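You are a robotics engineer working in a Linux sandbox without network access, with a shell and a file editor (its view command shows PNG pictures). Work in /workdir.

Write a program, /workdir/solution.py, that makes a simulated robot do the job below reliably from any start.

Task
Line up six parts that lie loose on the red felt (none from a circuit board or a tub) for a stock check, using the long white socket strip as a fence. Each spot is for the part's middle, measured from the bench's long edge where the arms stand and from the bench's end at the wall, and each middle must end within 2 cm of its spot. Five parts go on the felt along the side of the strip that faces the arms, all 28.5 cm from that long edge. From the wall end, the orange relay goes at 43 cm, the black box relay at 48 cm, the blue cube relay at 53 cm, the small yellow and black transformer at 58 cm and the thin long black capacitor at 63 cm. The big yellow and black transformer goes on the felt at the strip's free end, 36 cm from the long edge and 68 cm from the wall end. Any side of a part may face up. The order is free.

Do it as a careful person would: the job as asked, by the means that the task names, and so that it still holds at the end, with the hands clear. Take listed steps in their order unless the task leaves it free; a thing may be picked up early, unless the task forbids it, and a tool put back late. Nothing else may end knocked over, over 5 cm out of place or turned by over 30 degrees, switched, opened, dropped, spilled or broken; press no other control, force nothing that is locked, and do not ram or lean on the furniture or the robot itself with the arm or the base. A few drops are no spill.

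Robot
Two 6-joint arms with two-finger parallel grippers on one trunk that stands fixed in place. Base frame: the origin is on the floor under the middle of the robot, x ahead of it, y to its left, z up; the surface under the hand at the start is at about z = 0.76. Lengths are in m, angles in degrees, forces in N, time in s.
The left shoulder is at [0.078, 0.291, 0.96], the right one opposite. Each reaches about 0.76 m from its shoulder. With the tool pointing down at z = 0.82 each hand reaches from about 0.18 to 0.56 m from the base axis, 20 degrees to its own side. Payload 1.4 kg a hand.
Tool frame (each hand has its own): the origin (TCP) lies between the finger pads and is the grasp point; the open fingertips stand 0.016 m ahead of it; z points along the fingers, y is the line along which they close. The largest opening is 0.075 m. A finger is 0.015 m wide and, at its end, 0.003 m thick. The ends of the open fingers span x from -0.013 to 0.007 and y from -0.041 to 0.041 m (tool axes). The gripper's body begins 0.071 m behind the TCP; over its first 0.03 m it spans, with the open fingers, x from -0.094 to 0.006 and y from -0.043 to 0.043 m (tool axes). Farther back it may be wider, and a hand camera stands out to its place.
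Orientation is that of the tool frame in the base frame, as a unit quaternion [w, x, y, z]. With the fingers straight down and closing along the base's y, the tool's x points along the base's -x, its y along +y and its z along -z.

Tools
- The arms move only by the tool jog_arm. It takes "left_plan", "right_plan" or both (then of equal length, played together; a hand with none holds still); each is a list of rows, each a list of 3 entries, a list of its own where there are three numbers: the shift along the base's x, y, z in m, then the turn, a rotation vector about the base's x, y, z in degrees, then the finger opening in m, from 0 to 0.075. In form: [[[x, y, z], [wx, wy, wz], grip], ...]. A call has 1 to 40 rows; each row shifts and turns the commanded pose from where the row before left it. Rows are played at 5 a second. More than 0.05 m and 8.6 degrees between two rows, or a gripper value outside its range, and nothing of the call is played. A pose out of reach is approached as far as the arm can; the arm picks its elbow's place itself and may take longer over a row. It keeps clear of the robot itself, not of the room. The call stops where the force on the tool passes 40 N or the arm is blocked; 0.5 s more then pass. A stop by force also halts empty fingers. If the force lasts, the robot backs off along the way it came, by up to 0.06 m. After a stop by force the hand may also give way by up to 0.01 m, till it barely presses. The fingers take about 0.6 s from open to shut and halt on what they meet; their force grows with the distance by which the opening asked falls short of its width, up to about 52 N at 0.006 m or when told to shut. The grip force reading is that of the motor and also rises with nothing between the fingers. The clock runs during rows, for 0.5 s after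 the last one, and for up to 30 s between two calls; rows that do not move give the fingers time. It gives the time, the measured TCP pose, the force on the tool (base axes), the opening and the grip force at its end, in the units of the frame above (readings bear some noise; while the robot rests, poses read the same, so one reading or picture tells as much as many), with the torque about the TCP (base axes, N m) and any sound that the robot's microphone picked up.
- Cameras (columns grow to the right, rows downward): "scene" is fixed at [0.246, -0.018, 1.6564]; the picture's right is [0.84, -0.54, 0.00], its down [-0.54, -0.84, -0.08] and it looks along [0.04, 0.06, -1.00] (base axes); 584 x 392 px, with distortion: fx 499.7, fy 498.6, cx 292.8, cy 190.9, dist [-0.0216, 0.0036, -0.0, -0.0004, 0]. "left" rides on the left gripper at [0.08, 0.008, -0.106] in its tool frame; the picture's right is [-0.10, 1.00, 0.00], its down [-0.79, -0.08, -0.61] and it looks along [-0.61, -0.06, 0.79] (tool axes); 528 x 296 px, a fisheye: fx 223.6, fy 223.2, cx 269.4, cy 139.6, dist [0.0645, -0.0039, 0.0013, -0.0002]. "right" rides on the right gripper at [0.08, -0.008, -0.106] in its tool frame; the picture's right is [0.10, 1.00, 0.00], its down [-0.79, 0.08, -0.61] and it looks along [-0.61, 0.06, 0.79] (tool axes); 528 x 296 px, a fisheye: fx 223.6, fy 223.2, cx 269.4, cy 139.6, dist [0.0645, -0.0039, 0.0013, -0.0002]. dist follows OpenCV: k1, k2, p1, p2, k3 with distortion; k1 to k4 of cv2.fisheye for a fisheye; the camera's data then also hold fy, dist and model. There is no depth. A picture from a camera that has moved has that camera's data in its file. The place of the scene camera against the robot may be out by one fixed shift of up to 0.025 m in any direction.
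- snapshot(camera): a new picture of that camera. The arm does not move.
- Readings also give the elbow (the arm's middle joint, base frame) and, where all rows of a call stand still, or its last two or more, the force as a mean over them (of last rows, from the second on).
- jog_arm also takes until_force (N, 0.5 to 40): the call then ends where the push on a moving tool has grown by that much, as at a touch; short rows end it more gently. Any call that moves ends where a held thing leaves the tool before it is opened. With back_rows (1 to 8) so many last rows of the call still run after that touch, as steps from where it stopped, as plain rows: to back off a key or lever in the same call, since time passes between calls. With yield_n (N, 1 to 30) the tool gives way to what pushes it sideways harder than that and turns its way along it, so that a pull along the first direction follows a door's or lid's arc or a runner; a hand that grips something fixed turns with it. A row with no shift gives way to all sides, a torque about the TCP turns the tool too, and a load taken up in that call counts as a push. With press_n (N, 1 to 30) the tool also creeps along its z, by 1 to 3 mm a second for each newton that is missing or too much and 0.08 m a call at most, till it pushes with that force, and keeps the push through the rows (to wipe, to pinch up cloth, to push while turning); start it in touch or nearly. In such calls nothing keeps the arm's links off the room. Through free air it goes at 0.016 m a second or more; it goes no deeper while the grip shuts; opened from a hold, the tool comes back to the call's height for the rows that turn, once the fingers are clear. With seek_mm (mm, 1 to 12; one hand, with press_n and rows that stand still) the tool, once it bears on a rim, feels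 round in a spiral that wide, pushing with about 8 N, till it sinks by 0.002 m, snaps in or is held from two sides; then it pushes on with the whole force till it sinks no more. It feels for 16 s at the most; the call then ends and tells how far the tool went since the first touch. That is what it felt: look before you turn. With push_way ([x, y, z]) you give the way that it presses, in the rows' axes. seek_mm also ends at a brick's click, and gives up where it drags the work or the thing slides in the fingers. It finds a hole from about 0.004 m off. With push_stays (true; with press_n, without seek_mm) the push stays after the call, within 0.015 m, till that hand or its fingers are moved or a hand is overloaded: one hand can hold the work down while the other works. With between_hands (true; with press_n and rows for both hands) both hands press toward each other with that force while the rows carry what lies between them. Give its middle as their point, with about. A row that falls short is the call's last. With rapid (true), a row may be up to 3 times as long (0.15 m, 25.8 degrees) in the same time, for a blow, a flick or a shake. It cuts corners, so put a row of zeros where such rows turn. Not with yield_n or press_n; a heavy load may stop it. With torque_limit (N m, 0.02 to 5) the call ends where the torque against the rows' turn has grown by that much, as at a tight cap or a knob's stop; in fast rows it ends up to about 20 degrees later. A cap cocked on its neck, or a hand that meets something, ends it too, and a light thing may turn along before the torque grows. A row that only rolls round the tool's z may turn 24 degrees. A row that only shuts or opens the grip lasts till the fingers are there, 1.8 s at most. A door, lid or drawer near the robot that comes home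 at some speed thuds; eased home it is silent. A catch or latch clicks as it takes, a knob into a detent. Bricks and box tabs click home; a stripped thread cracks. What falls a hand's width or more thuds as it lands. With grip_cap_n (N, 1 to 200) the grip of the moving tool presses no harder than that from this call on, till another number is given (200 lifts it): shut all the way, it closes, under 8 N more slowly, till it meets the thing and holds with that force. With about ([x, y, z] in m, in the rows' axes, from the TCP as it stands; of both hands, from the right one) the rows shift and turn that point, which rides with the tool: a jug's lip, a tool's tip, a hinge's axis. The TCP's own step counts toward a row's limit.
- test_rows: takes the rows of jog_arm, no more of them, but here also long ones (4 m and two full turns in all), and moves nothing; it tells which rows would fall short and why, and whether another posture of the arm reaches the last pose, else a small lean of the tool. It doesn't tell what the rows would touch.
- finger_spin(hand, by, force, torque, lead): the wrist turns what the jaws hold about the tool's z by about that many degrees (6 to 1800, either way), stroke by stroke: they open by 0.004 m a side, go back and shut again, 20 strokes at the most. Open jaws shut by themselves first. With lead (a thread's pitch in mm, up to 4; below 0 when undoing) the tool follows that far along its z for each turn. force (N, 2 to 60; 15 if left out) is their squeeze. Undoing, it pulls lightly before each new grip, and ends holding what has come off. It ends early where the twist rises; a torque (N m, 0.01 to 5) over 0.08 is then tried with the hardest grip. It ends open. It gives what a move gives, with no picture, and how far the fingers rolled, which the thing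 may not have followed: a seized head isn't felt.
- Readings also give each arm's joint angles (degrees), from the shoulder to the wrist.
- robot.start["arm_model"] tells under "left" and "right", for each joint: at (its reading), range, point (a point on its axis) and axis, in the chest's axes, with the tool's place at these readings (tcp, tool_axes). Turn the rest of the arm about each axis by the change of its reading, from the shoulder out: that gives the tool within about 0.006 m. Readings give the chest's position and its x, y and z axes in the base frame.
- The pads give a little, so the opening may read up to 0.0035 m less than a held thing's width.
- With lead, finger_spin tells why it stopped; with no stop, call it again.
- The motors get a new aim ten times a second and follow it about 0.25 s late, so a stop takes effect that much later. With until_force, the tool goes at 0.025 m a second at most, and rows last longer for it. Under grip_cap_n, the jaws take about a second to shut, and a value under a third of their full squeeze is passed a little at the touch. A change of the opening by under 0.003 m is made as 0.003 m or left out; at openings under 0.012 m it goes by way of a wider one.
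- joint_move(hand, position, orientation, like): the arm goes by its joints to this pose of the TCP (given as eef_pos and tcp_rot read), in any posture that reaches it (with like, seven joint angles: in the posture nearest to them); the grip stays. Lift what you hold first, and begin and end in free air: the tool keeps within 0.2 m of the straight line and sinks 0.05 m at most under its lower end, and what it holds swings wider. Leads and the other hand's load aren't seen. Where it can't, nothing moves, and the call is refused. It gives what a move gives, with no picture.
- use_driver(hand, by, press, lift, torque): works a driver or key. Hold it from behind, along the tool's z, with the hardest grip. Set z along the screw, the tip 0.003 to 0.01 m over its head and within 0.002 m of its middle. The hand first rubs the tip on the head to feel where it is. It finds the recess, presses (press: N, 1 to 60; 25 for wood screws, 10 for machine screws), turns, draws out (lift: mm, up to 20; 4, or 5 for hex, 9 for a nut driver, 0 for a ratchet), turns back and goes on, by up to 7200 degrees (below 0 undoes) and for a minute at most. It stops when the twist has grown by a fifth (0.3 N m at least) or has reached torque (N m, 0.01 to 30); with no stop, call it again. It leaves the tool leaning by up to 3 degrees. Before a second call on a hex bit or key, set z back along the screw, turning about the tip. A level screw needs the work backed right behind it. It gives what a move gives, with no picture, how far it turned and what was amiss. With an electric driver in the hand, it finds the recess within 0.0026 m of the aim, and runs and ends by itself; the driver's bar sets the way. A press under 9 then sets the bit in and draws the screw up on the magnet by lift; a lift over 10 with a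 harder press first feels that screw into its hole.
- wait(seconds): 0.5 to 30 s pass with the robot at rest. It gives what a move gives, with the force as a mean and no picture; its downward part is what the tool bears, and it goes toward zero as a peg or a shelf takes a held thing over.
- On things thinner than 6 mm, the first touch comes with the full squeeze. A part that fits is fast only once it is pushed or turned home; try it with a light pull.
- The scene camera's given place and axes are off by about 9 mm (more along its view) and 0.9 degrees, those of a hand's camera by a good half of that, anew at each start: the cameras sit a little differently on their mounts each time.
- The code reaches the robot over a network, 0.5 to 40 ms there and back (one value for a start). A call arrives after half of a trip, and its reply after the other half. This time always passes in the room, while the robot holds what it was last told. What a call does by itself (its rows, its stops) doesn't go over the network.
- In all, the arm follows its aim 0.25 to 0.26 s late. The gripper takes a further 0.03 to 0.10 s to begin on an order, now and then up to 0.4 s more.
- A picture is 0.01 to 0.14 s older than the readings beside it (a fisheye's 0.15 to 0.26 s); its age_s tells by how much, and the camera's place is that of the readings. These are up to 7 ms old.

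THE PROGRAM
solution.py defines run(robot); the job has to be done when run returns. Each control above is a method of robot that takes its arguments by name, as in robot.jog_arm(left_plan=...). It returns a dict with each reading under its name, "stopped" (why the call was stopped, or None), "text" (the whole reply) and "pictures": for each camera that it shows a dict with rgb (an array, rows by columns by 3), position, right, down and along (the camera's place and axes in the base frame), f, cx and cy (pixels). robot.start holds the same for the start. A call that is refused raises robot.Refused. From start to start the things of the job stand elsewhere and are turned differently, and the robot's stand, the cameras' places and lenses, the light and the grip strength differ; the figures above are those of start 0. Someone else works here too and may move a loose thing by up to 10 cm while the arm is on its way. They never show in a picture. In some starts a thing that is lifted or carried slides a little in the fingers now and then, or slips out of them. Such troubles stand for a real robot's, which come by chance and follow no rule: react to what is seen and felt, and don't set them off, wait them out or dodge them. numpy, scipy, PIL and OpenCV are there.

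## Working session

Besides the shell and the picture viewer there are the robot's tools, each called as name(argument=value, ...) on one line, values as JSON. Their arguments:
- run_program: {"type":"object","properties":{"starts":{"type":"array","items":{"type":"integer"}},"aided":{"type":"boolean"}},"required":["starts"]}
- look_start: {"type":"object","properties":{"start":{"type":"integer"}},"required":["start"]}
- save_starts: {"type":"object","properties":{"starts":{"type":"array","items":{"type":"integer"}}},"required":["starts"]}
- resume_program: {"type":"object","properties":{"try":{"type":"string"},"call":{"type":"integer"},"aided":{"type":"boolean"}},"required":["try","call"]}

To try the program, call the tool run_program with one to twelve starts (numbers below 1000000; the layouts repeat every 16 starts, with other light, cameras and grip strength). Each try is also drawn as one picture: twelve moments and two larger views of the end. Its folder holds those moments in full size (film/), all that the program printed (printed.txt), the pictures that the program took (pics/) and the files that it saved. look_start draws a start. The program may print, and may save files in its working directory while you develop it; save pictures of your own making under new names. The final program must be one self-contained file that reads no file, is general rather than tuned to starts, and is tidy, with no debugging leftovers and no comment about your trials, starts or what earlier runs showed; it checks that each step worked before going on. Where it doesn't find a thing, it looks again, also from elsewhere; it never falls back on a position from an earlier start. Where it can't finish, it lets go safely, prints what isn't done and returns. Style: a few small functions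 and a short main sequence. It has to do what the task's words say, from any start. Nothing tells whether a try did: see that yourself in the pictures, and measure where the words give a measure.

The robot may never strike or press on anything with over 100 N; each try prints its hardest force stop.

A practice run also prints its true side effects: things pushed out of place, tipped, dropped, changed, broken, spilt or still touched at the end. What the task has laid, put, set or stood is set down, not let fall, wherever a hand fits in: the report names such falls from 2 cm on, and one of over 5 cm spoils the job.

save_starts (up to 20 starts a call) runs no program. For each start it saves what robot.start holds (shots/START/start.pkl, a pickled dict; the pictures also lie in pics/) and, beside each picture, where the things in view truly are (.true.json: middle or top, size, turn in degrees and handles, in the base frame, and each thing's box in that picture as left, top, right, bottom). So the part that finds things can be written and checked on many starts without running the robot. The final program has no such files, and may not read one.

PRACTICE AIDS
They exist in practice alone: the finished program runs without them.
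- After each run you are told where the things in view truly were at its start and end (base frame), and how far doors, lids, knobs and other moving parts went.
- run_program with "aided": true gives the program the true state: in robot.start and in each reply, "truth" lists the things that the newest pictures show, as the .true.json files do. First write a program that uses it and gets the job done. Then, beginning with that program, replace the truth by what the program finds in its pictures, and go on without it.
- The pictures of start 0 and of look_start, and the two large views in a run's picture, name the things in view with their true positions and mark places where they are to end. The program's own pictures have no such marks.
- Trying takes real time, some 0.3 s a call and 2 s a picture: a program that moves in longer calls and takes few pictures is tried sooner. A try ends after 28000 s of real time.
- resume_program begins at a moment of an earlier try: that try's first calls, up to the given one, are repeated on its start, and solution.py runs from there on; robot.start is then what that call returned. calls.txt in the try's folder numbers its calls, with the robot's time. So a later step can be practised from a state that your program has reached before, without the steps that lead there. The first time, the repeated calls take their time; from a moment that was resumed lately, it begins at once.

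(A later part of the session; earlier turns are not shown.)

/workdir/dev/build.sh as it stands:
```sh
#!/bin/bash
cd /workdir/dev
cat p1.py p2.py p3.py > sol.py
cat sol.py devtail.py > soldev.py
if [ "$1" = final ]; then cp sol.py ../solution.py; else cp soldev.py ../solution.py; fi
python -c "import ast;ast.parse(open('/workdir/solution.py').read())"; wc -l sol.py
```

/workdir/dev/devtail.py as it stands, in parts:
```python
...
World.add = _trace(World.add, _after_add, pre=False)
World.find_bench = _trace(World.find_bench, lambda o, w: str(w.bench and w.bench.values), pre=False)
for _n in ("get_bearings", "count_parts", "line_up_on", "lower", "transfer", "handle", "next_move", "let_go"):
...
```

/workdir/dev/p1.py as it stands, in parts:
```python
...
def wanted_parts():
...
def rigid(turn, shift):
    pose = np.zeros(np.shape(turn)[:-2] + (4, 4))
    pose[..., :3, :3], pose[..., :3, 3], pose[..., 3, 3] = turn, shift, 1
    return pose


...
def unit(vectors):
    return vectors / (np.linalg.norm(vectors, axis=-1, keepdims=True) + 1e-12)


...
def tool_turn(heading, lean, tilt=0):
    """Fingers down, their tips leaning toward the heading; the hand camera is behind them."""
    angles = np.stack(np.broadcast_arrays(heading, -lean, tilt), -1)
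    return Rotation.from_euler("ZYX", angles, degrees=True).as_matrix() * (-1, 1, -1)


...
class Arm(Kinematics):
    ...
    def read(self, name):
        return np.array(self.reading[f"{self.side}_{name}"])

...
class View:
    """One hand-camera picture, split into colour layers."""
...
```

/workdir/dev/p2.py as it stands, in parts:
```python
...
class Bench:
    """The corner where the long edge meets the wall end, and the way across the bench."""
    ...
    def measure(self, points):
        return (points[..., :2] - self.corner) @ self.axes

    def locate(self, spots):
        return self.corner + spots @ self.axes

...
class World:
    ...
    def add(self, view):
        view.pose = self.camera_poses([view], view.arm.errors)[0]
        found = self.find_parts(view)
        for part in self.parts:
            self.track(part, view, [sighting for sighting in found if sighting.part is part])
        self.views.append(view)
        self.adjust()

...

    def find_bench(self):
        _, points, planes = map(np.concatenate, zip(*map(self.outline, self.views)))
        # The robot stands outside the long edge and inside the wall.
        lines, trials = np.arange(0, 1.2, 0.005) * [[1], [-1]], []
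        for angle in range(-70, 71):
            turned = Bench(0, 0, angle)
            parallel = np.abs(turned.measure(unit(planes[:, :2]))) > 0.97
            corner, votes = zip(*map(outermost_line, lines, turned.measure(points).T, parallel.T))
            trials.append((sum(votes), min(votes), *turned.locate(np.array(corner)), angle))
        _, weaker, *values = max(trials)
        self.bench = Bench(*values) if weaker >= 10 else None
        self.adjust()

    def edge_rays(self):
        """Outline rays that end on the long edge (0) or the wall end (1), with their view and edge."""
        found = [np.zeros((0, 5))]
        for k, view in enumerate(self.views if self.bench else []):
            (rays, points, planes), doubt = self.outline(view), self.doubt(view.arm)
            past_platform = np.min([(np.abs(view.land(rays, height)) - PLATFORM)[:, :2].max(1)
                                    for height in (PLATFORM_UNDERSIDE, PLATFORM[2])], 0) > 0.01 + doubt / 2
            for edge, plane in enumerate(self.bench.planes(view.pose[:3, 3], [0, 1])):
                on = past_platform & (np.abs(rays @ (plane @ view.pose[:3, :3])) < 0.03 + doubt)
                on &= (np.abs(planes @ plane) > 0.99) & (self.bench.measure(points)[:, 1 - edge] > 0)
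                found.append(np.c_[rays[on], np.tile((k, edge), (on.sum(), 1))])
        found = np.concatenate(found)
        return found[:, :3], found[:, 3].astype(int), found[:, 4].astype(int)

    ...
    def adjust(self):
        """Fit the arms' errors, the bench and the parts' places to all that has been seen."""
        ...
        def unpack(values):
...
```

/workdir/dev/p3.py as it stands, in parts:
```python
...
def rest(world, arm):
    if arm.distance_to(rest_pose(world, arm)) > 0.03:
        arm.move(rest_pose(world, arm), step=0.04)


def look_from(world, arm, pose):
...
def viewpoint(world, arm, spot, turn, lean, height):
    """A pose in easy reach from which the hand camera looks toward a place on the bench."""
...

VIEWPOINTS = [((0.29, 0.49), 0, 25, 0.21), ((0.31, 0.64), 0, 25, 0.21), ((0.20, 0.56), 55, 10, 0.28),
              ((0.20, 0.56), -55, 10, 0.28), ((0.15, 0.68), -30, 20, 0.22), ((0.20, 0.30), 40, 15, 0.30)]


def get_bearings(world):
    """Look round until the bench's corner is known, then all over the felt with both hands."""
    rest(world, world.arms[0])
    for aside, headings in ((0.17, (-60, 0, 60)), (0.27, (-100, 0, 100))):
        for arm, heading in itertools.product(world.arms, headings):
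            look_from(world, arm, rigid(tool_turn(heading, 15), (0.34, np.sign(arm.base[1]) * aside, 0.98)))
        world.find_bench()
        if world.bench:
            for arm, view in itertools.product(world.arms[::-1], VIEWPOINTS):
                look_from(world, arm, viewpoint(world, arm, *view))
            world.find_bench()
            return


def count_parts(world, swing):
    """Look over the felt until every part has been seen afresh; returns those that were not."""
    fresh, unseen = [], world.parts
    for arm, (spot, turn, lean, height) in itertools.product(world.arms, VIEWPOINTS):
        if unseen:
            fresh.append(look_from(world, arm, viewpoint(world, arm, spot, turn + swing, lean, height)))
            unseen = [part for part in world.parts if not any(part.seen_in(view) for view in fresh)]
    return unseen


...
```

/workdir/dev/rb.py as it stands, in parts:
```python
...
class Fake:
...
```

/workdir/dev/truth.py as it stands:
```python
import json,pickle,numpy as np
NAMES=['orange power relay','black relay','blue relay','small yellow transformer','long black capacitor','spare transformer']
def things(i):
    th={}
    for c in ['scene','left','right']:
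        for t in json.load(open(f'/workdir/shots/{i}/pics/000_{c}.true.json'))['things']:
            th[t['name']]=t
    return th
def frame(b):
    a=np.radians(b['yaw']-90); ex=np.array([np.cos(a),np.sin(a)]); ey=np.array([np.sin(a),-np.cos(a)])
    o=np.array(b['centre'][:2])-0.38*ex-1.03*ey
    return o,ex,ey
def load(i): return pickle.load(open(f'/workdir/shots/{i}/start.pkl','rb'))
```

```bash
cd /workdir/dev; export OMP_NUM_THREADS=1; cp p1.py p1_v11.py; cp p2.py p2_v11.py; cp p3.py p3_v11.py
python - <<'EOF'
import re
s=open('p2.py').read()
old=s[s.index('    def find_bench(self):'):s.index('    def edge_rays(self):')]
new='''    def find_bench(self, least_at_wall):
        """Seek both edges afresh. An unseen wall is taken to be where the felt seen so far ends."""
        _, points, planes = map(np.concatenate, zip(*map(self.outline, self.views)))
        # The robot stands outside the long edge and inside the wall.
        lines, trials = np.arange(0, 1.2, 0.005) * [[1], [-1]], []
        for angle in range(-70, 71):
            turned = Bench(0, 0, angle)
            parallel = np.abs(turned.measure(unit(planes[:, :2]))) > 0.97
            corner, votes = zip(*map(outermost_line, lines, turned.measure(points).T, parallel.T))
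            trials.append((sum(votes), *votes, *turned.locate(np.array(corner)), angle))
        _, at_long_edge, at_wall, *values = max(trials)
        self.bench = Bench(*values) if at_long_edge >= 20 and at_wall >= least_at_wall else None
        self.adjust()

'''
s=s.replace(old,new); open('p2.py','w').write(s)
s=open('p3.py').read()
old=s[s.index('VIEWPOINTS = ['):s.index('def count_parts')]
new='''VIEWPOINTS = [((0.29, 0.49), 0, 25, 0.21), ((0.31, 0.64), 0, 25, 0.21), ((0.20, 0.56), 55, 10, 0.28),
              ((0.20, 0.56), -55, 10, 0.28), ((0.15, 0.68), -30, 20, 0.22), ((0.20, 0.30), 40, 15, 0.30)]
WALL_VIEWPOINTS = [((0.25, 0.15), -30, 25, 0.27), ((0.25, 0.15), 0, 30, 0.25)]


def get_bearings(world):
    """Look round for the bench's long edge, along it to the wall, then all over the felt with both hands."""
    left, right = world.arms
    rest(world, left)
    for aside, headings in ((0.17, (-60, 0, 60)), (0.27, (-100, 0, 100))):
        for arm, heading in itertools.product((right, left), headings):
            look_from(world, arm, rigid(tool_turn(heading, 15), (0.34, np.sign(arm.base[1]) * aside, 0.98)))
        world.find_bench(least_at_wall=0)
        for view in WALL_VIEWPOINTS:
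            if world.bench:
                look_from(world, left, viewpoint(world, left, *view))
                world.find_bench(least_at_wall=0)
        if world.bench:
            for arm, view in itertools.product((left, right), VIEWPOINTS):
                look_from(world, arm, viewpoint(world, arm, *view))
            world.find_bench(least_at_wall=15)
        if world.bench:
            return


'''
s=s.replace(old,new); open('p3.py','w').write(s)
EOF
cat > x21.py <<'EOF'
# votes after the first six views in earlier runs
from rb import *
import rb,glob,os,sys
from truth import things
for d in sys.argv[1:]:
    n=int(d.split('start')[1])%16
    start,log=pickle.load(open(f'/workdir/runs/{d}/log.pkl','rb'))
    rob=Fake(unpack(start)); w=World([Arm(rob,'left'),Arm(rob,'right')],wanted_parts()); last=start
    for k,(nm,kw,r) in enumerate(log):
        if nm=='snapshot':
            arm=w.arms[kw['camera']=='right']; arm.reading=last; w.add(View(arm,unpack(r)['pictures'][arm.side]))
            if len(w.views)==6: break
        else: last=r
    _, points, planes = map(np.concatenate, zip(*map(w.outline, w.views)))
    lines, trials = np.arange(0, 1.2, 0.005) * [[1], [-1]], []
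    for angle in range(-70, 71):
        turned = Bench(0, 0, angle)
        parallel = np.abs(turned.measure(unit(planes[:, :2]))) > 0.97
        corner, votes = zip(*map(outermost_line, lines, turned.measure(points).T, parallel.T))
        trials.append((sum(votes), *votes, *turned.locate(np.array(corner)), angle))
    o,ex,ey=frame(things(n)['repair bench'])
    best=max(trials); other=max(t for t in trials if abs(t[-1]-best[-1])>15)
    w.find_bench(0); B=Bench(*o,np.degrees(np.arctan2(ex[1],ex[0])))
    print(d,np.round(best[1:3]),best[-1],'other',np.round(other[1:3]),other[-1],'corner err uv',B.measure(np.array(best[3:5])).round(3),'after fit',B.measure(w.bench.corner).round(3),round(w.bench.values[2]-B.values[2],1))
EOF
./build.sh; (python x21.py 015_start2008 009_start40 008_start8 015_start1007 015_start2003 015_start1013 015_start2021 015_start1002 014_start2000 014_start2004 > a.txt &  python x21.py 014_start2009 014_start2014 014_start1005 010_start1011 010_start42 010_start43 010_start44 010_start52 009_start46 009_start47 007_start7 > b.txt; wait); cat a.txt b.txt
```

```text
974 sol.py
015_start2008 [172.   9.] 45 other [15.  0.] 61 corner err uv [-0.01   0.005] after fit [0.005 0.034] -0.8
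009_start40 [156.   6.] 47 other [6. 2.] 31 corner err uv [-0.04  -0.022] after fit [-0.02   0.005] 1.0
008_start8 [163.   9.] 45 other [30.  0.] 61 corner err uv [-0.005 -0.02 ] after fit [0.006 0.005] -0.6
015_start1007 [106.  27.] -1 other [0. 2.] -17 corner err uv [ 0.016 -0.012] after fit [ 0.016 -0.018] -0.9
015_start2003 [118.  37.] 0 other [0. 6.] -16 corner err uv [0. 0.] after fit [ 0.005 -0.004] -0.3
015_start1013 [105.  37.] -1 other [0. 1.] -17 corner err uv [ 0.01  -0.002] after fit [0.008 0.002] -0.7
015_start2021 [114.  38.] 0 other [0. 8.] -16 corner err uv [0.   0.02] after fit [0.006 0.011] -0.3
015_start1002 [117.  24.] 0 other [0. 7.] -16 corner err uv [0.    0.015] after fit [0.005 0.014] -0.3
014_start2000 [108.  32.] 0 other [0. 1.] -18 corner err uv [ 0.    -0.005] after fit [0.003 0.001] -0.1
014_start2004 [107.  27.] 0 other [0. 0.] -27 corner err uv [0.   0.03] after fit [0.003 0.026] -0.1
014_start2009 [103.  15.] 0 other [0. 5.] -16 corner err uv [-0.01 -0.11] after fit [-0.002 -0.093] -0.2
014_start2014 [107.  28.] -1 other [-1.  8.] -17 corner err uv [ 0.011 -0.012] after fit [ 0.016 -0.017] -1.2
014_start1005 [111.  84.] -44 other [0. 9.] -28 corner err uv [-0.002 -0.003] after fit [0.004 0.002] 0.8
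010_start1011 [116.  37.] 0 other [0. 1.] -16 corner err uv [ 0.    -0.005] after fit [ 0.003 -0.004] -0.2
010_start42 [114.  25.] -1 other [0. 4.] -17 corner err uv [0.011 0.008] after fit [0.011 0.014] -0.9
010_start43 [112.  36.] 0 other [0. 4.] -16 corner err uv [0.005 0.   ] after fit [0.003 0.003] 0.3
010_start44 [115.  36.] 0 other [0. 4.] -16 corner err uv [0.005 0.02 ] after fit [0.003 0.019] 0.1
010_start52 [111.  26.] -1 other [0. 1.] -19 corner err uv [0.011 0.029] after fit [0.011 0.019] -0.8
009_start46 [105.  28.] -1 other [0. 5.] -17 corner err uv [0.011 0.003] after fit [ 0.015 -0.009] -1.0
009_start47 [109.  29.] 0 other [0. 6.] -16 corner err uv [0.01 0.01] after fit [0.008 0.001] 0.0
007_start7 [145.  55.] -44 other [12. 13.] -60 corner err uv [-0.027  0.02 ] after fit [-0.003  0.011] 0.2
```

run_program(starts=[2008,56,55,61,57,62], aided=true)

```text
start 2008: the program ran to its end; ended at 42 s after 21 calls; force stops 0; side effects: none; picture: runs/016_start2008/film.png
truly, at the start (base frame, m): orange power relay middle [0.203, 0.203, 0.77], turned 146.0 degrees; repair bench middle [0.785, 0.092, 0.745], turned 135.0 degrees; blue relay middle [0.267, 0.206, 0.767], turned 65.0 degrees; small yellow transformer middle [0.35, 0.269, 0.767], turned 61.0 degrees; black relay middle [0.269, 0.354, 0.767], turned 135.0 degrees; long black capacitor middle [0.339, 0.226, 0.766], turned -135.0 degrees; spare transformer middle [0.491, 0.264, 0.775], turned -87.0 degrees; soldering iron plug middle [0.472, 0.387, 0.804], turned 135.0 degrees; blue disc varistor middle [0.465, 0.063, 0.77], turned 135.0 degrees; yellow box capacitor middle [0.479, 0.083, 0.77], turned 135.0 degrees; brown can capacitor middle [0.489, 0.048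, 0.77], turned 135.0 degrees; yellow taped choke middle [0.505, 0.066, 0.77], turned 135.0 degrees; blue box capacitor middle [0.499, 0.119, 0.77], turned 135.0 degrees; green power supply board middle [0.523, 0.071, 0.769], turned 135.0 degrees; bench mains switch middle [0.282, 0.566, 0.797], turned to -12.0 degrees (shut -12.0, open 12.0); cross screwdriver middle [0.552, -0.156, 0.775], turned 135.0 degrees
truly, at the end (base frame, m): orange power relay middle [0.203, 0.203, 0.77], turned 146.0 degrees; repair bench middle [0.785, 0.092, 0.745], turned 135.0 degrees; blue relay middle [0.267, 0.206, 0.767], turned 65.0 degrees; small yellow transformer middle [0.35, 0.269, 0.767], turned 61.0 degrees; black relay middle [0.269, 0.354, 0.767], turned 135.0 degrees; long black capacitor middle [0.339, 0.226, 0.766], turned -135.0 degrees; spare transformer middle [0.491, 0.264, 0.775], turned -87.0 degrees; yellow box capacitor middle [0.479, 0.083, 0.77], turned 135.0 degrees; blue disc varistor middle [0.465, 0.063, 0.77], turned 135.0 degrees; blue box capacitor middle [0.499, 0.119, 0.77], turned 135.0 degrees; brown can capacitor middle [0.489, 0.048, 0.77], turned 135.0 degrees; yellow taped choke middle [0.505, 0.066, 0.77], turned 135.0 degrees; soldering iron plug middle [0.472, 0.387, 0.804], turned 135.0 degrees; green power supply board middle [0.523, 0.071, 0.769], turned 135.0 degrees; cross screwdriver middle [0.552, -0.156, 0.775], turned 135.0 degrees; solder wire reel middle [0.661, 0.185, 0.774], turned 115.0 degrees
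truly, parts that move: bench mains switch turns from -12 (shut) to 12 (open) degrees: -12 at the start, -12 to -12 on the way, -12 at the end
Traceback (most recent call last):
  File "solution.py", line 1079, in run
    _run(r)
    ~~~~^^^
  File "solution.py", line 969, in run
    get_bearings(world)
    ~~~~~~~~~~~~^^^^^^^
  File "solution.py", line 1042, in wrapped
    out = fn(*a, **k)
  File "solution.py", line 849, in get_bearings
    world.find_bench(least_at_wall=0)
    ~~~~~~~~~~~~~~~~^^^^^^^^^^^^^^^^^
  File "solution.py", line 1045, in wrapped
    text = after(out, *a, **k) if after else _show(out)
           ~~~~~^^^^^^^^^^^^^^
TypeError: <lambda>() got an unexpected keyword argument 'least_at_wall'

calls 21 views 6 transfers 0 stops 0 robot 42s real 46s

start 56: the program ran to its end; ended at 42 s after 20 calls; force stops 0; side effects: none; picture: runs/016_start56/film.png
truly, at the start (base frame, m): orange power relay middle [0.203, 0.203, 0.77], turned 146.0 degrees; repair bench middle [0.785, 0.092, 0.745], turned 135.0 degrees; blue relay middle [0.267, 0.206, 0.767], turned 65.0 degrees; small yellow transformer middle [0.35, 0.269, 0.767], turned 61.0 degrees; black relay middle [0.269, 0.354, 0.767], turned 135.0 degrees; long black capacitor middle [0.339, 0.226, 0.766], turned -135.0 degrees; spare transformer middle [0.491, 0.264, 0.775], turned -87.0 degrees; blue disc varistor middle [0.465, 0.063, 0.77], turned 135.0 degrees; brown can capacitor middle [0.489, 0.048, 0.77], turned 135.0 degrees; yellow box capacitor middle [0.479, 0.083, 0.77], turned 135.0 degrees; yellow taped choke middle [0.505, 0.066, 0.77], turned 135.0 degrees; soldering iron plug middle [0.472, 0.387, 0.804], turned 135.0 degrees; blue box capacitor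 middle [0.499, 0.119, 0.77], turned 135.0 degrees; green power supply board middle [0.523, 0.071, 0.769], turned 135.0 degrees; bench mains switch middle [0.282, 0.566, 0.797], turned to -12.0 degrees (shut -12.0, open 12.0); cross screwdriver middle [0.552, -0.156, 0.775], turned 135.0 degrees
truly, at the end (base frame, m): orange power relay middle [0.203, 0.203, 0.77], turned 146.0 degrees; repair bench middle [0.785, 0.092, 0.745], turned 135.0 degrees; blue relay middle [0.267, 0.206, 0.767], turned 65.0 degrees; small yellow transformer middle [0.35, 0.269, 0.767], turned 61.0 degrees; black relay middle [0.269, 0.354, 0.767], turned 135.0 degrees; long black capacitor middle [0.339, 0.226, 0.766], turned -135.0 degrees; spare transformer middle [0.491, 0.264, 0.775], turned -87.0 degrees; yellow box capacitor middle [0.479, 0.083, 0.77], turned 135.0 degrees; blue disc varistor middle [0.465, 0.063, 0.77], turned 135.0 degrees; blue box capacitor middle [0.499, 0.119, 0.77], turned 135.0 degrees; brown can capacitor middle [0.489, 0.048, 0.77], turned 135.0 degrees; yellow taped choke middle [0.505, 0.066, 0.77], turned 135.0 degrees; soldering iron plug middle [0.472, 0.387, 0.804], turned 135.0 degrees; green power supply board middle [0.523, 0.071, 0.769], turned 135.0 degrees; cross screwdriver middle [0.552, -0.156, 0.775], turned 135.0 degrees; solder wire reel middle [0.661, 0.185, 0.774], turned 115.0 degrees
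truly, parts that move: bench mains switch turns from -12 (shut) to 12 (open) degrees: -12 at the start, -12 to -12 on the way, -12 at the end
Traceback (most recent call last):
  File "solution.py", line 1079, in run
    _run(r)
    ~~~~^^^
  File "solution.py", line 969, in run
    get_bearings(world)
    ~~~~~~~~~~~~^^^^^^^
  File "solution.py", line 1042, in wrapped
    out = fn(*a, **k)
  File "solution.py", line 849, in get_bearings
    world.find_bench(least_at_wall=0)
    ~~~~~~~~~~~~~~~~^^^^^^^^^^^^^^^^^
  File "solution.py", line 1045, in wrapped
    text = after(out, *a, **k) if after else _show(out)
           ~~~~~^^^^^^^^^^^^^^
TypeError: <lambda>() got an unexpected keyword argument 'least_at_wall'

calls 20 views 6 transfers 0 stops 0 robot 42s real 45s

start 55: the program ran to its end; ended at 43 s after 20 calls; force stops 0; side effects: none; picture: runs/016_start55/film.png
truly, at the start (base frame, m): orange power relay middle [0.573, -0.083, 0.77], turned -25.0 degrees; repair bench middle [0.304, -0.714, 0.745], turned 45.0 degrees; blue relay middle [0.448, -0.107, 0.767], turned 174.0 degrees; small yellow transformer middle [0.57, -0.243, 0.767], turned 67.0 degrees; black relay middle [0.566, -0.198, 0.767], turned 45.0 degrees; long black capacitor middle [0.438, -0.269, 0.766], turned 135.0 degrees; spare transformer middle [0.407, -0.32, 0.775], turned 12.0 degrees; blue box capacitor middle [0.332, -0.428, 0.77], turned 45.0 degrees; yellow box capacitor middle [0.296, -0.409, 0.77], turned 45.0 degrees; yellow taped choke middle [0.279, -0.434, 0.77], turned 45.0 degrees; green power supply board middle [0.283, -0.453, 0.769], turned 45.0 degrees; brown can capacitor middle [0.26, -0.419, 0.77], turned 45.0 degrees; blue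 disc varistor middle [0.275, -0.394, 0.77], turned 45.0 degrees; solder wire reel middle [0.397, -0.591, 0.774], turned 25.0 degrees; black flux brush middle [0.241, -0.635, 0.764], turned 48.0 degrees; soldering iron plug middle [0.6, -0.402, 0.804], turned 45.0 degrees
truly, at the end (base frame, m): orange power relay middle [0.573, -0.083, 0.77], turned -25.0 degrees; repair bench middle [0.304, -0.714, 0.745], turned 45.0 degrees; blue relay middle [0.448, -0.107, 0.767], turned 174.0 degrees; small yellow transformer middle [0.57, -0.243, 0.767], turned 67.0 degrees; black relay middle [0.566, -0.198, 0.767], turned 45.0 degrees; long black capacitor middle [0.438, -0.269, 0.766], turned 135.0 degrees; spare transformer middle [0.407, -0.32, 0.775], turned 12.0 degrees; blue disc varistor middle [0.275, -0.394, 0.77], turned 45.0 degrees; yellow box capacitor middle [0.296, -0.409, 0.77], turned 45.0 degrees; bottom right parts cabinet drawer middle [0.583, 0.349, 0.949], slid to 0.0 (shut 0.0, open 0.125); third right parts cabinet drawer middle [0.583, 0.349, 1.022], slid to 0.0 (shut 0.0, open 0.125); bottom third parts cabinet drawer middle [0.514, 0.417, 0.949], slid to 0.0 (shut 0.0, open 0.125); third third parts cabinet drawer middle [0.514, 0.417, 1.022], slid to 0.0 (shut 0.0, open 0.125); brown can capacitor middle [0.26, -0.419, 0.77], turned 45.0 degrees; blue box capacitor middle [0.332, -0.428, 0.77], turned 45.0 degrees; yellow taped choke middle [0.279, -0.434, 0.77], turned 45.0 degrees
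truly, parts that move: bottom third parts cabinet drawer slides from 0 (shut) to 125 (open) mm: 0 at the start, 0 to 0 on the way, 0 at the end; third third parts cabinet drawer slides from 0 (shut) to 125 (open) mm: 0 at the start, 0 to 0 on the way, 0 at the end; bottom right parts cabinet drawer slides from 0 (shut) to 125 (open) mm: 0 at the start, 0 to 0 on the way, 0 at the end; third right parts cabinet drawer slides from 0 (shut) to 125 (open) mm: 0 at the start, 0 to 0 on the way, 0 at the end; second right parts cabinet drawer slides from 0 (shut) to 125 (open) mm: 0 at the start, 0 to 0 on the way, 0 at the end; second second parts cabinet drawer slides from 0 (shut) to 125 (open) mm: 0 at the start, 0 to 0 on the way, 0 at the end
Traceback (most recent call last):
  File "solution.py", line 1079, in run
    _run(r)
    ~~~~^^^
  File "solution.py", line 969, in run
    get_bearings(world)
    ~~~~~~~~~~~~^^^^^^^
  File "solution.py", line 1042, in wrapped
    out = fn(*a, **k)
  File "solution.py", line 849, in get_bearings
    world.find_bench(least_at_wall=0)
    ~~~~~~~~~~~~~~~~^^^^^^^^^^^^^^^^^
  File "solution.py", line 1045, in wrapped
    text = after(out, *a, **k) if after else _show(out)
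           ~~~~~^^^^^^^^^^^^^^
TypeError: <lambda>() got an unexpected keyword argument 'least_at_wall'

calls 20 views 6 transfers 0 stops 0 robot 43s real 44s

start 61: the program ran to its end; ended at 44 s after 21 calls; force stops 0; side effects: none; picture: runs/016_start61/film.png
truly, at the start (base frame, m): orange power relay middle [0.374, 0.06, 0.77], turned 32.0 degrees; repair bench middle [0.127, -0.608, 0.745], turned 45.0 degrees; blue relay middle [0.318, -0.095, 0.767], turned -111.0 degrees; small yellow transformer middle [0.339, -0.184, 0.767], turned -86.0 degrees; black relay middle [0.389, -0.092, 0.767], turned 45.0 degrees; long black capacitor middle [0.262, -0.163, 0.766], turned 135.0 degrees; spare transformer middle [0.269, -0.231, 0.775], turned -167.0 degrees; soldering iron plug middle [0.423, -0.296, 0.804], turned 45.0 degrees; solder wire reel middle [0.22, -0.485, 0.774], turned 25.0 degrees; insulating tape middle [0.318, -0.601, 0.769], turned 45.0 degrees; blue box capacitor middle [0.155, -0.322, 0.77], turned 45.0 degrees; green power supply board middle [0.106, -0.347, 0.769], turned 45.0 degrees; soldering iron cord middle [0.392, -0.654, 0.767]; brass wool middle [0.201, -0.626, 0.781], slid to -0.0 (shut 0.0, open 0.014); brass wool tip cleaner middle [0.201, -0.626, 0.775], turned 45.0 degrees; penlight battery middle [0.552, -0.594, 0.767], turned 53.0 degrees
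truly, at the end (base frame, m): orange power relay middle [0.374, 0.06, 0.77], turned 32.0 degrees; repair bench middle [0.127, -0.608, 0.745], turned 45.0 degrees; blue relay middle [0.318, -0.095, 0.767], turned -111.0 degrees; small yellow transformer middle [0.339, -0.184, 0.767], turned -86.0 degrees; black relay middle [0.389, -0.092, 0.767], turned 45.0 degrees; long black capacitor middle [0.262, -0.163, 0.766], turned 135.0 degrees; spare transformer middle [0.269, -0.231, 0.775], turned -167.0 degrees; soldering iron plug middle [0.423, -0.296, 0.804], turned 45.0 degrees; bottom right parts cabinet drawer middle [0.406, 0.455, 0.949], slid to 0.0 (shut 0.0, open 0.125); second right parts cabinet drawer middle [0.406, 0.455, 1.095], slid to 0.0 (shut 0.0, open 0.125); green power supply board middle [0.106, -0.347, 0.769], turned 45.0 degrees; top right parts cabinet drawer middle [0.406, 0.455, 1.168], slid to 0.0 (shut 0.0, open 0.125); third third parts cabinet drawer middle [0.338, 0.523, 1.022], slid to 0.0 (shut 0.0, open 0.125); second third parts cabinet drawer middle [0.338, 0.523, 1.095], slid to 0.0 (shut 0.0, open 0.125); bench mains switch middle [0.601, -0.106, 0.797], turned to -12.0 degrees (shut -12.0, open 12.0); solder wire reel middle [0.22, -0.485, 0.774], turned 25.0 degrees
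truly, parts that move: brass wool slides from 0 (shut) to 14 (open) mm: -0 at the start, -0 to -0 on the way, -0 at the end; bench mains switch turns from -12 (shut) to 12 (open) degrees: -12 at the start, -12 to -12 on the way, -12 at the end; multimeter dial turns from 0 (shut) to 180 (open) degrees: 0 at the start, 0 to 0 on the way, 0 at the end; second right parts cabinet drawer slides from 0 (shut) to 125 (open) mm: 0 at the start, 0 to 0 on the way, 0 at the end; top right parts cabinet drawer slides from 0 (shut) to 125 (open) mm: 0 at the start, 0 to 0 on the way, 0 at the end; second third parts cabinet drawer slides from 0 (shut) to 125 (open) mm: 0 at the start, 0 to 0 on the way, 0 at the end; bottom second parts cabinet drawer slides from 0 (shut) to 125 (open) mm: 0 at the start, 0 to 0 on the way, 0 at the end; third second parts cabinet drawer slides from 0 (shut) to 125 (open) mm: 0 at the start, 0 to 0 on the way, 0 at the end
Traceback (most recent call last):
  File "solution.py", line 1079, in run
    _run(r)
    ~~~~^^^
  File "solution.py", line 969, in run
    get_bearings(world)
    ~~~~~~~~~~~~^^^^^^^
  File "solution.py", line 1042, in wrapped
    out = fn(*a, **k)
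  File "solution.py", line 849, in get_bearings
    world.find_bench(least_at_wall=0)
    ~~~~~~~~~~~~~~~~^^^^^^^^^^^^^^^^^
  File "solution.py", line 1045, in wrapped
    text = after(out, *a, **k) if after else _show(out)
           ~~~~~^^^^^^^^^^^^^^
TypeError: <lambda>() got an unexpected keyword argument 'least_at_wall'

calls 21 views 6 transfers 0 stops 0 robot 44s real 42s

start 57: the program ran to its end; ended at 44 s after 20 calls; force stops 0; side effects: none; picture: runs/016_start57/film.png
truly, at the start (base frame, m): orange power relay middle [0.256, 0.258, 0.77], turned -151.0 degrees; repair bench middle [0.62, -0.34, 0.745], turned 90.0 degrees; blue relay middle [0.402, 0.183, 0.767], turned -3.0 degrees; small yellow transformer middle [0.45, 0.176, 0.767], turned -142.0 degrees; black relay middle [0.44, 0.21, 0.767], turned 90.0 degrees; long black capacitor middle [0.4, 0.07, 0.766], turned -180.0 degrees; spare transformer middle [0.433, 0.002, 0.775], turned -104.0 degrees; yellow box capacitor middle [0.398, -0.13, 0.77], turned 90.0 degrees; brown can capacitor middle [0.38, -0.162, 0.77], turned 90.0 degrees; yellow taped choke middle [0.404, -0.16, 0.77], turned 90.0 degrees; blue box capacitor middle [0.437, -0.118, 0.77], turned 90.0 degrees; green power supply board middle [0.42, -0.17, 0.769], turned 90.0 degrees; bench mains switch middle [0.6, 0.351, 0.797], turned to -12.0 degrees (shut -12.0, open 12.0); cross screwdriver middle [0.28, -0.35, 0.775], turned 90.0 degrees; soldering iron plug middle [0.608, 0.09, 0.804], turned 90.0 degrees; solder wire reel middle [0.598, -0.187, 0.774], turned 70.0 degrees
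truly, at the end (base frame, m): orange power relay middle [0.256, 0.258, 0.77], turned -151.0 degrees; repair bench middle [0.62, -0.34, 0.745], turned 90.0 degrees; blue relay middle [0.402, 0.183, 0.767], turned -3.0 degrees; small yellow transformer middle [0.45, 0.176, 0.767], turned -142.0 degrees; black relay middle [0.44, 0.21, 0.767], turned 90.0 degrees; long black capacitor middle [0.4, 0.07, 0.766], turned -180.0 degrees; spare transformer middle [0.433, 0.002, 0.775], turned -104.0 degrees; brown can capacitor middle [0.38, -0.162, 0.77], turned 90.0 degrees; yellow taped choke middle [0.404, -0.16, 0.77], turned 90.0 degrees; yellow box capacitor middle [0.398, -0.13, 0.77], turned 90.0 degrees; green power supply board middle [0.42, -0.17, 0.769], turned 90.0 degrees; blue box capacitor middle [0.437, -0.118, 0.77], turned 90.0 degrees; cross screwdriver middle [0.28, -0.35, 0.775], turned 90.0 degrees; soldering iron plug middle [0.608, 0.09, 0.804], turned 90.0 degrees; black flux brush middle [0.519, -0.328, 0.764], turned 93.0 degrees; bench mains switch middle [0.6, 0.351, 0.797], turned to -12.0 degrees (shut -12.0, open 12.0)
truly, parts that move: bench mains switch turns from -12 (shut) to 12 (open) degrees: -12 at the start, -12 to -12 on the way, -12 at the end
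Traceback (most recent call last):
  File "solution.py", line 1079, in run
    _run(r)
    ~~~~^^^
  File "solution.py", line 969, in run
    get_bearings(world)
    ~~~~~~~~~~~~^^^^^^^
  File "solution.py", line 1042, in wrapped
    out = fn(*a, **k)
  File "solution.py", line 849, in get_bearings
    world.find_bench(least_at_wall=0)
    ~~~~~~~~~~~~~~~~^^^^^^^^^^^^^^^^^
  File "solution.py", line 1045, in wrapped
    text = after(out, *a, **k) if after else _show(out)
           ~~~~~^^^^^^^^^^^^^^
TypeError: <lambda>() got an unexpected keyword argument 'least_at_wall'

calls 20 views 6 transfers 0 stops 0 robot 44s real 42s

start 62: the program ran to its end; ended at 43 s after 20 calls; force stops 0; side effects: none; picture: runs/016_start62/film.png
truly, at the start (base frame, m): orange power relay middle [0.263, 0.159, 0.77], turned -39.0 degrees; repair bench middle [0.52, -0.39, 0.745], turned 90.0 degrees; blue relay middle [0.219, 0.079, 0.767], turned -64.0 degrees; small yellow transformer middle [0.35, 0.091, 0.767], turned -37.0 degrees; black relay middle [0.34, 0.16, 0.767], turned 90.0 degrees; long black capacitor middle [0.3, 0.02, 0.766], turned -180.0 degrees; spare transformer middle [0.321, -0.068, 0.775], turned 162.0 degrees; yellow box capacitor middle [0.298, -0.18, 0.77], turned 90.0 degrees; blue disc varistor middle [0.273, -0.184, 0.77], turned 90.0 degrees; blue box capacitor middle [0.337, -0.168, 0.77], turned 90.0 degrees; brown can capacitor middle [0.28, -0.212, 0.77], turned 90.0 degrees; yellow taped choke middle [0.304, -0.21, 0.77], turned 90.0 degrees; green power supply board middle [0.32, -0.22, 0.769], turned 90.0 degrees; soldering iron plug middle [0.508, 0.04, 0.804], turned 90.0 degrees; bench mains switch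 middle [0.5, 0.301, 0.797], turned to -12.0 degrees (shut -12.0, open 12.0); solder wire reel middle [0.498, -0.237, 0.774], turned 70.0 degrees
truly, at the end (base frame, m): orange power relay middle [0.263, 0.159, 0.77], turned -39.0 degrees; repair bench middle [0.52, -0.39, 0.745], turned 90.0 degrees; blue relay middle [0.219, 0.079, 0.767], turned -64.0 degrees; small yellow transformer middle [0.35, 0.091, 0.767], turned -37.0 degrees; black relay middle [0.34, 0.16, 0.767], turned 90.0 degrees; long black capacitor middle [0.3, 0.02, 0.766], turned -180.0 degrees; spare transformer middle [0.321, -0.068, 0.775], turned 162.0 degrees; blue disc varistor middle [0.273, -0.184, 0.77], turned 90.0 degrees; brown can capacitor middle [0.28, -0.212, 0.77], turned 90.0 degrees; yellow box capacitor middle [0.298, -0.18, 0.77], turned 90.0 degrees; yellow taped choke middle [0.304, -0.21, 0.77], turned 90.0 degrees; blue box capacitor middle [0.337, -0.168, 0.77], turned 90.0 degrees; green power supply board middle [0.32, -0.22, 0.769], turned 90.0 degrees; soldering iron plug middle [0.508, 0.04, 0.804], turned 90.0 degrees; bench mains switch middle [0.5, 0.301, 0.797], turned to -12.0 degrees (shut -12.0, open 12.0); solder wire reel middle [0.498, -0.237, 0.774], turned 70.0 degrees
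truly, parts that move: bench mains switch turns from -12 (shut) to 12 (open) degrees: -12 at the start, -12 to -12 on the way, -12 at the end
Traceback (most recent call last):
  File "solution.py", line 1079, in run
    _run(r)
    ~~~~^^^
  File "solution.py", line 969, in run
    get_bearings(world)
    ~~~~~~~~~~~~^^^^^^^
  File "solution.py", line 1042, in wrapped
    out = fn(*a, **k)
  File "solution.py", line 849, in get_bearings
    world.find_bench(least_at_wall=0)
    ~~~~~~~~~~~~~~~~^^^^^^^^^^^^^^^^^
  File "solution.py", line 1045, in wrapped
    text = after(out, *a, **k) if after else _show(out)
           ~~~~~^^^^^^^^^^^^^^
TypeError: <lambda>() got an unexpected keyword argument 'least_at_wall'

calls 20 views 6 transfers 0 stops 0 robot 43s real 47s
```

```bash
cd /workdir/dev; sed -i 's/lambda o, w: str(w.bench and w.bench.values)/lambda o, w, **k: str(w.bench and w.bench.values)/' devtail.py; ./build.sh
```

```text
974 sol.py
```

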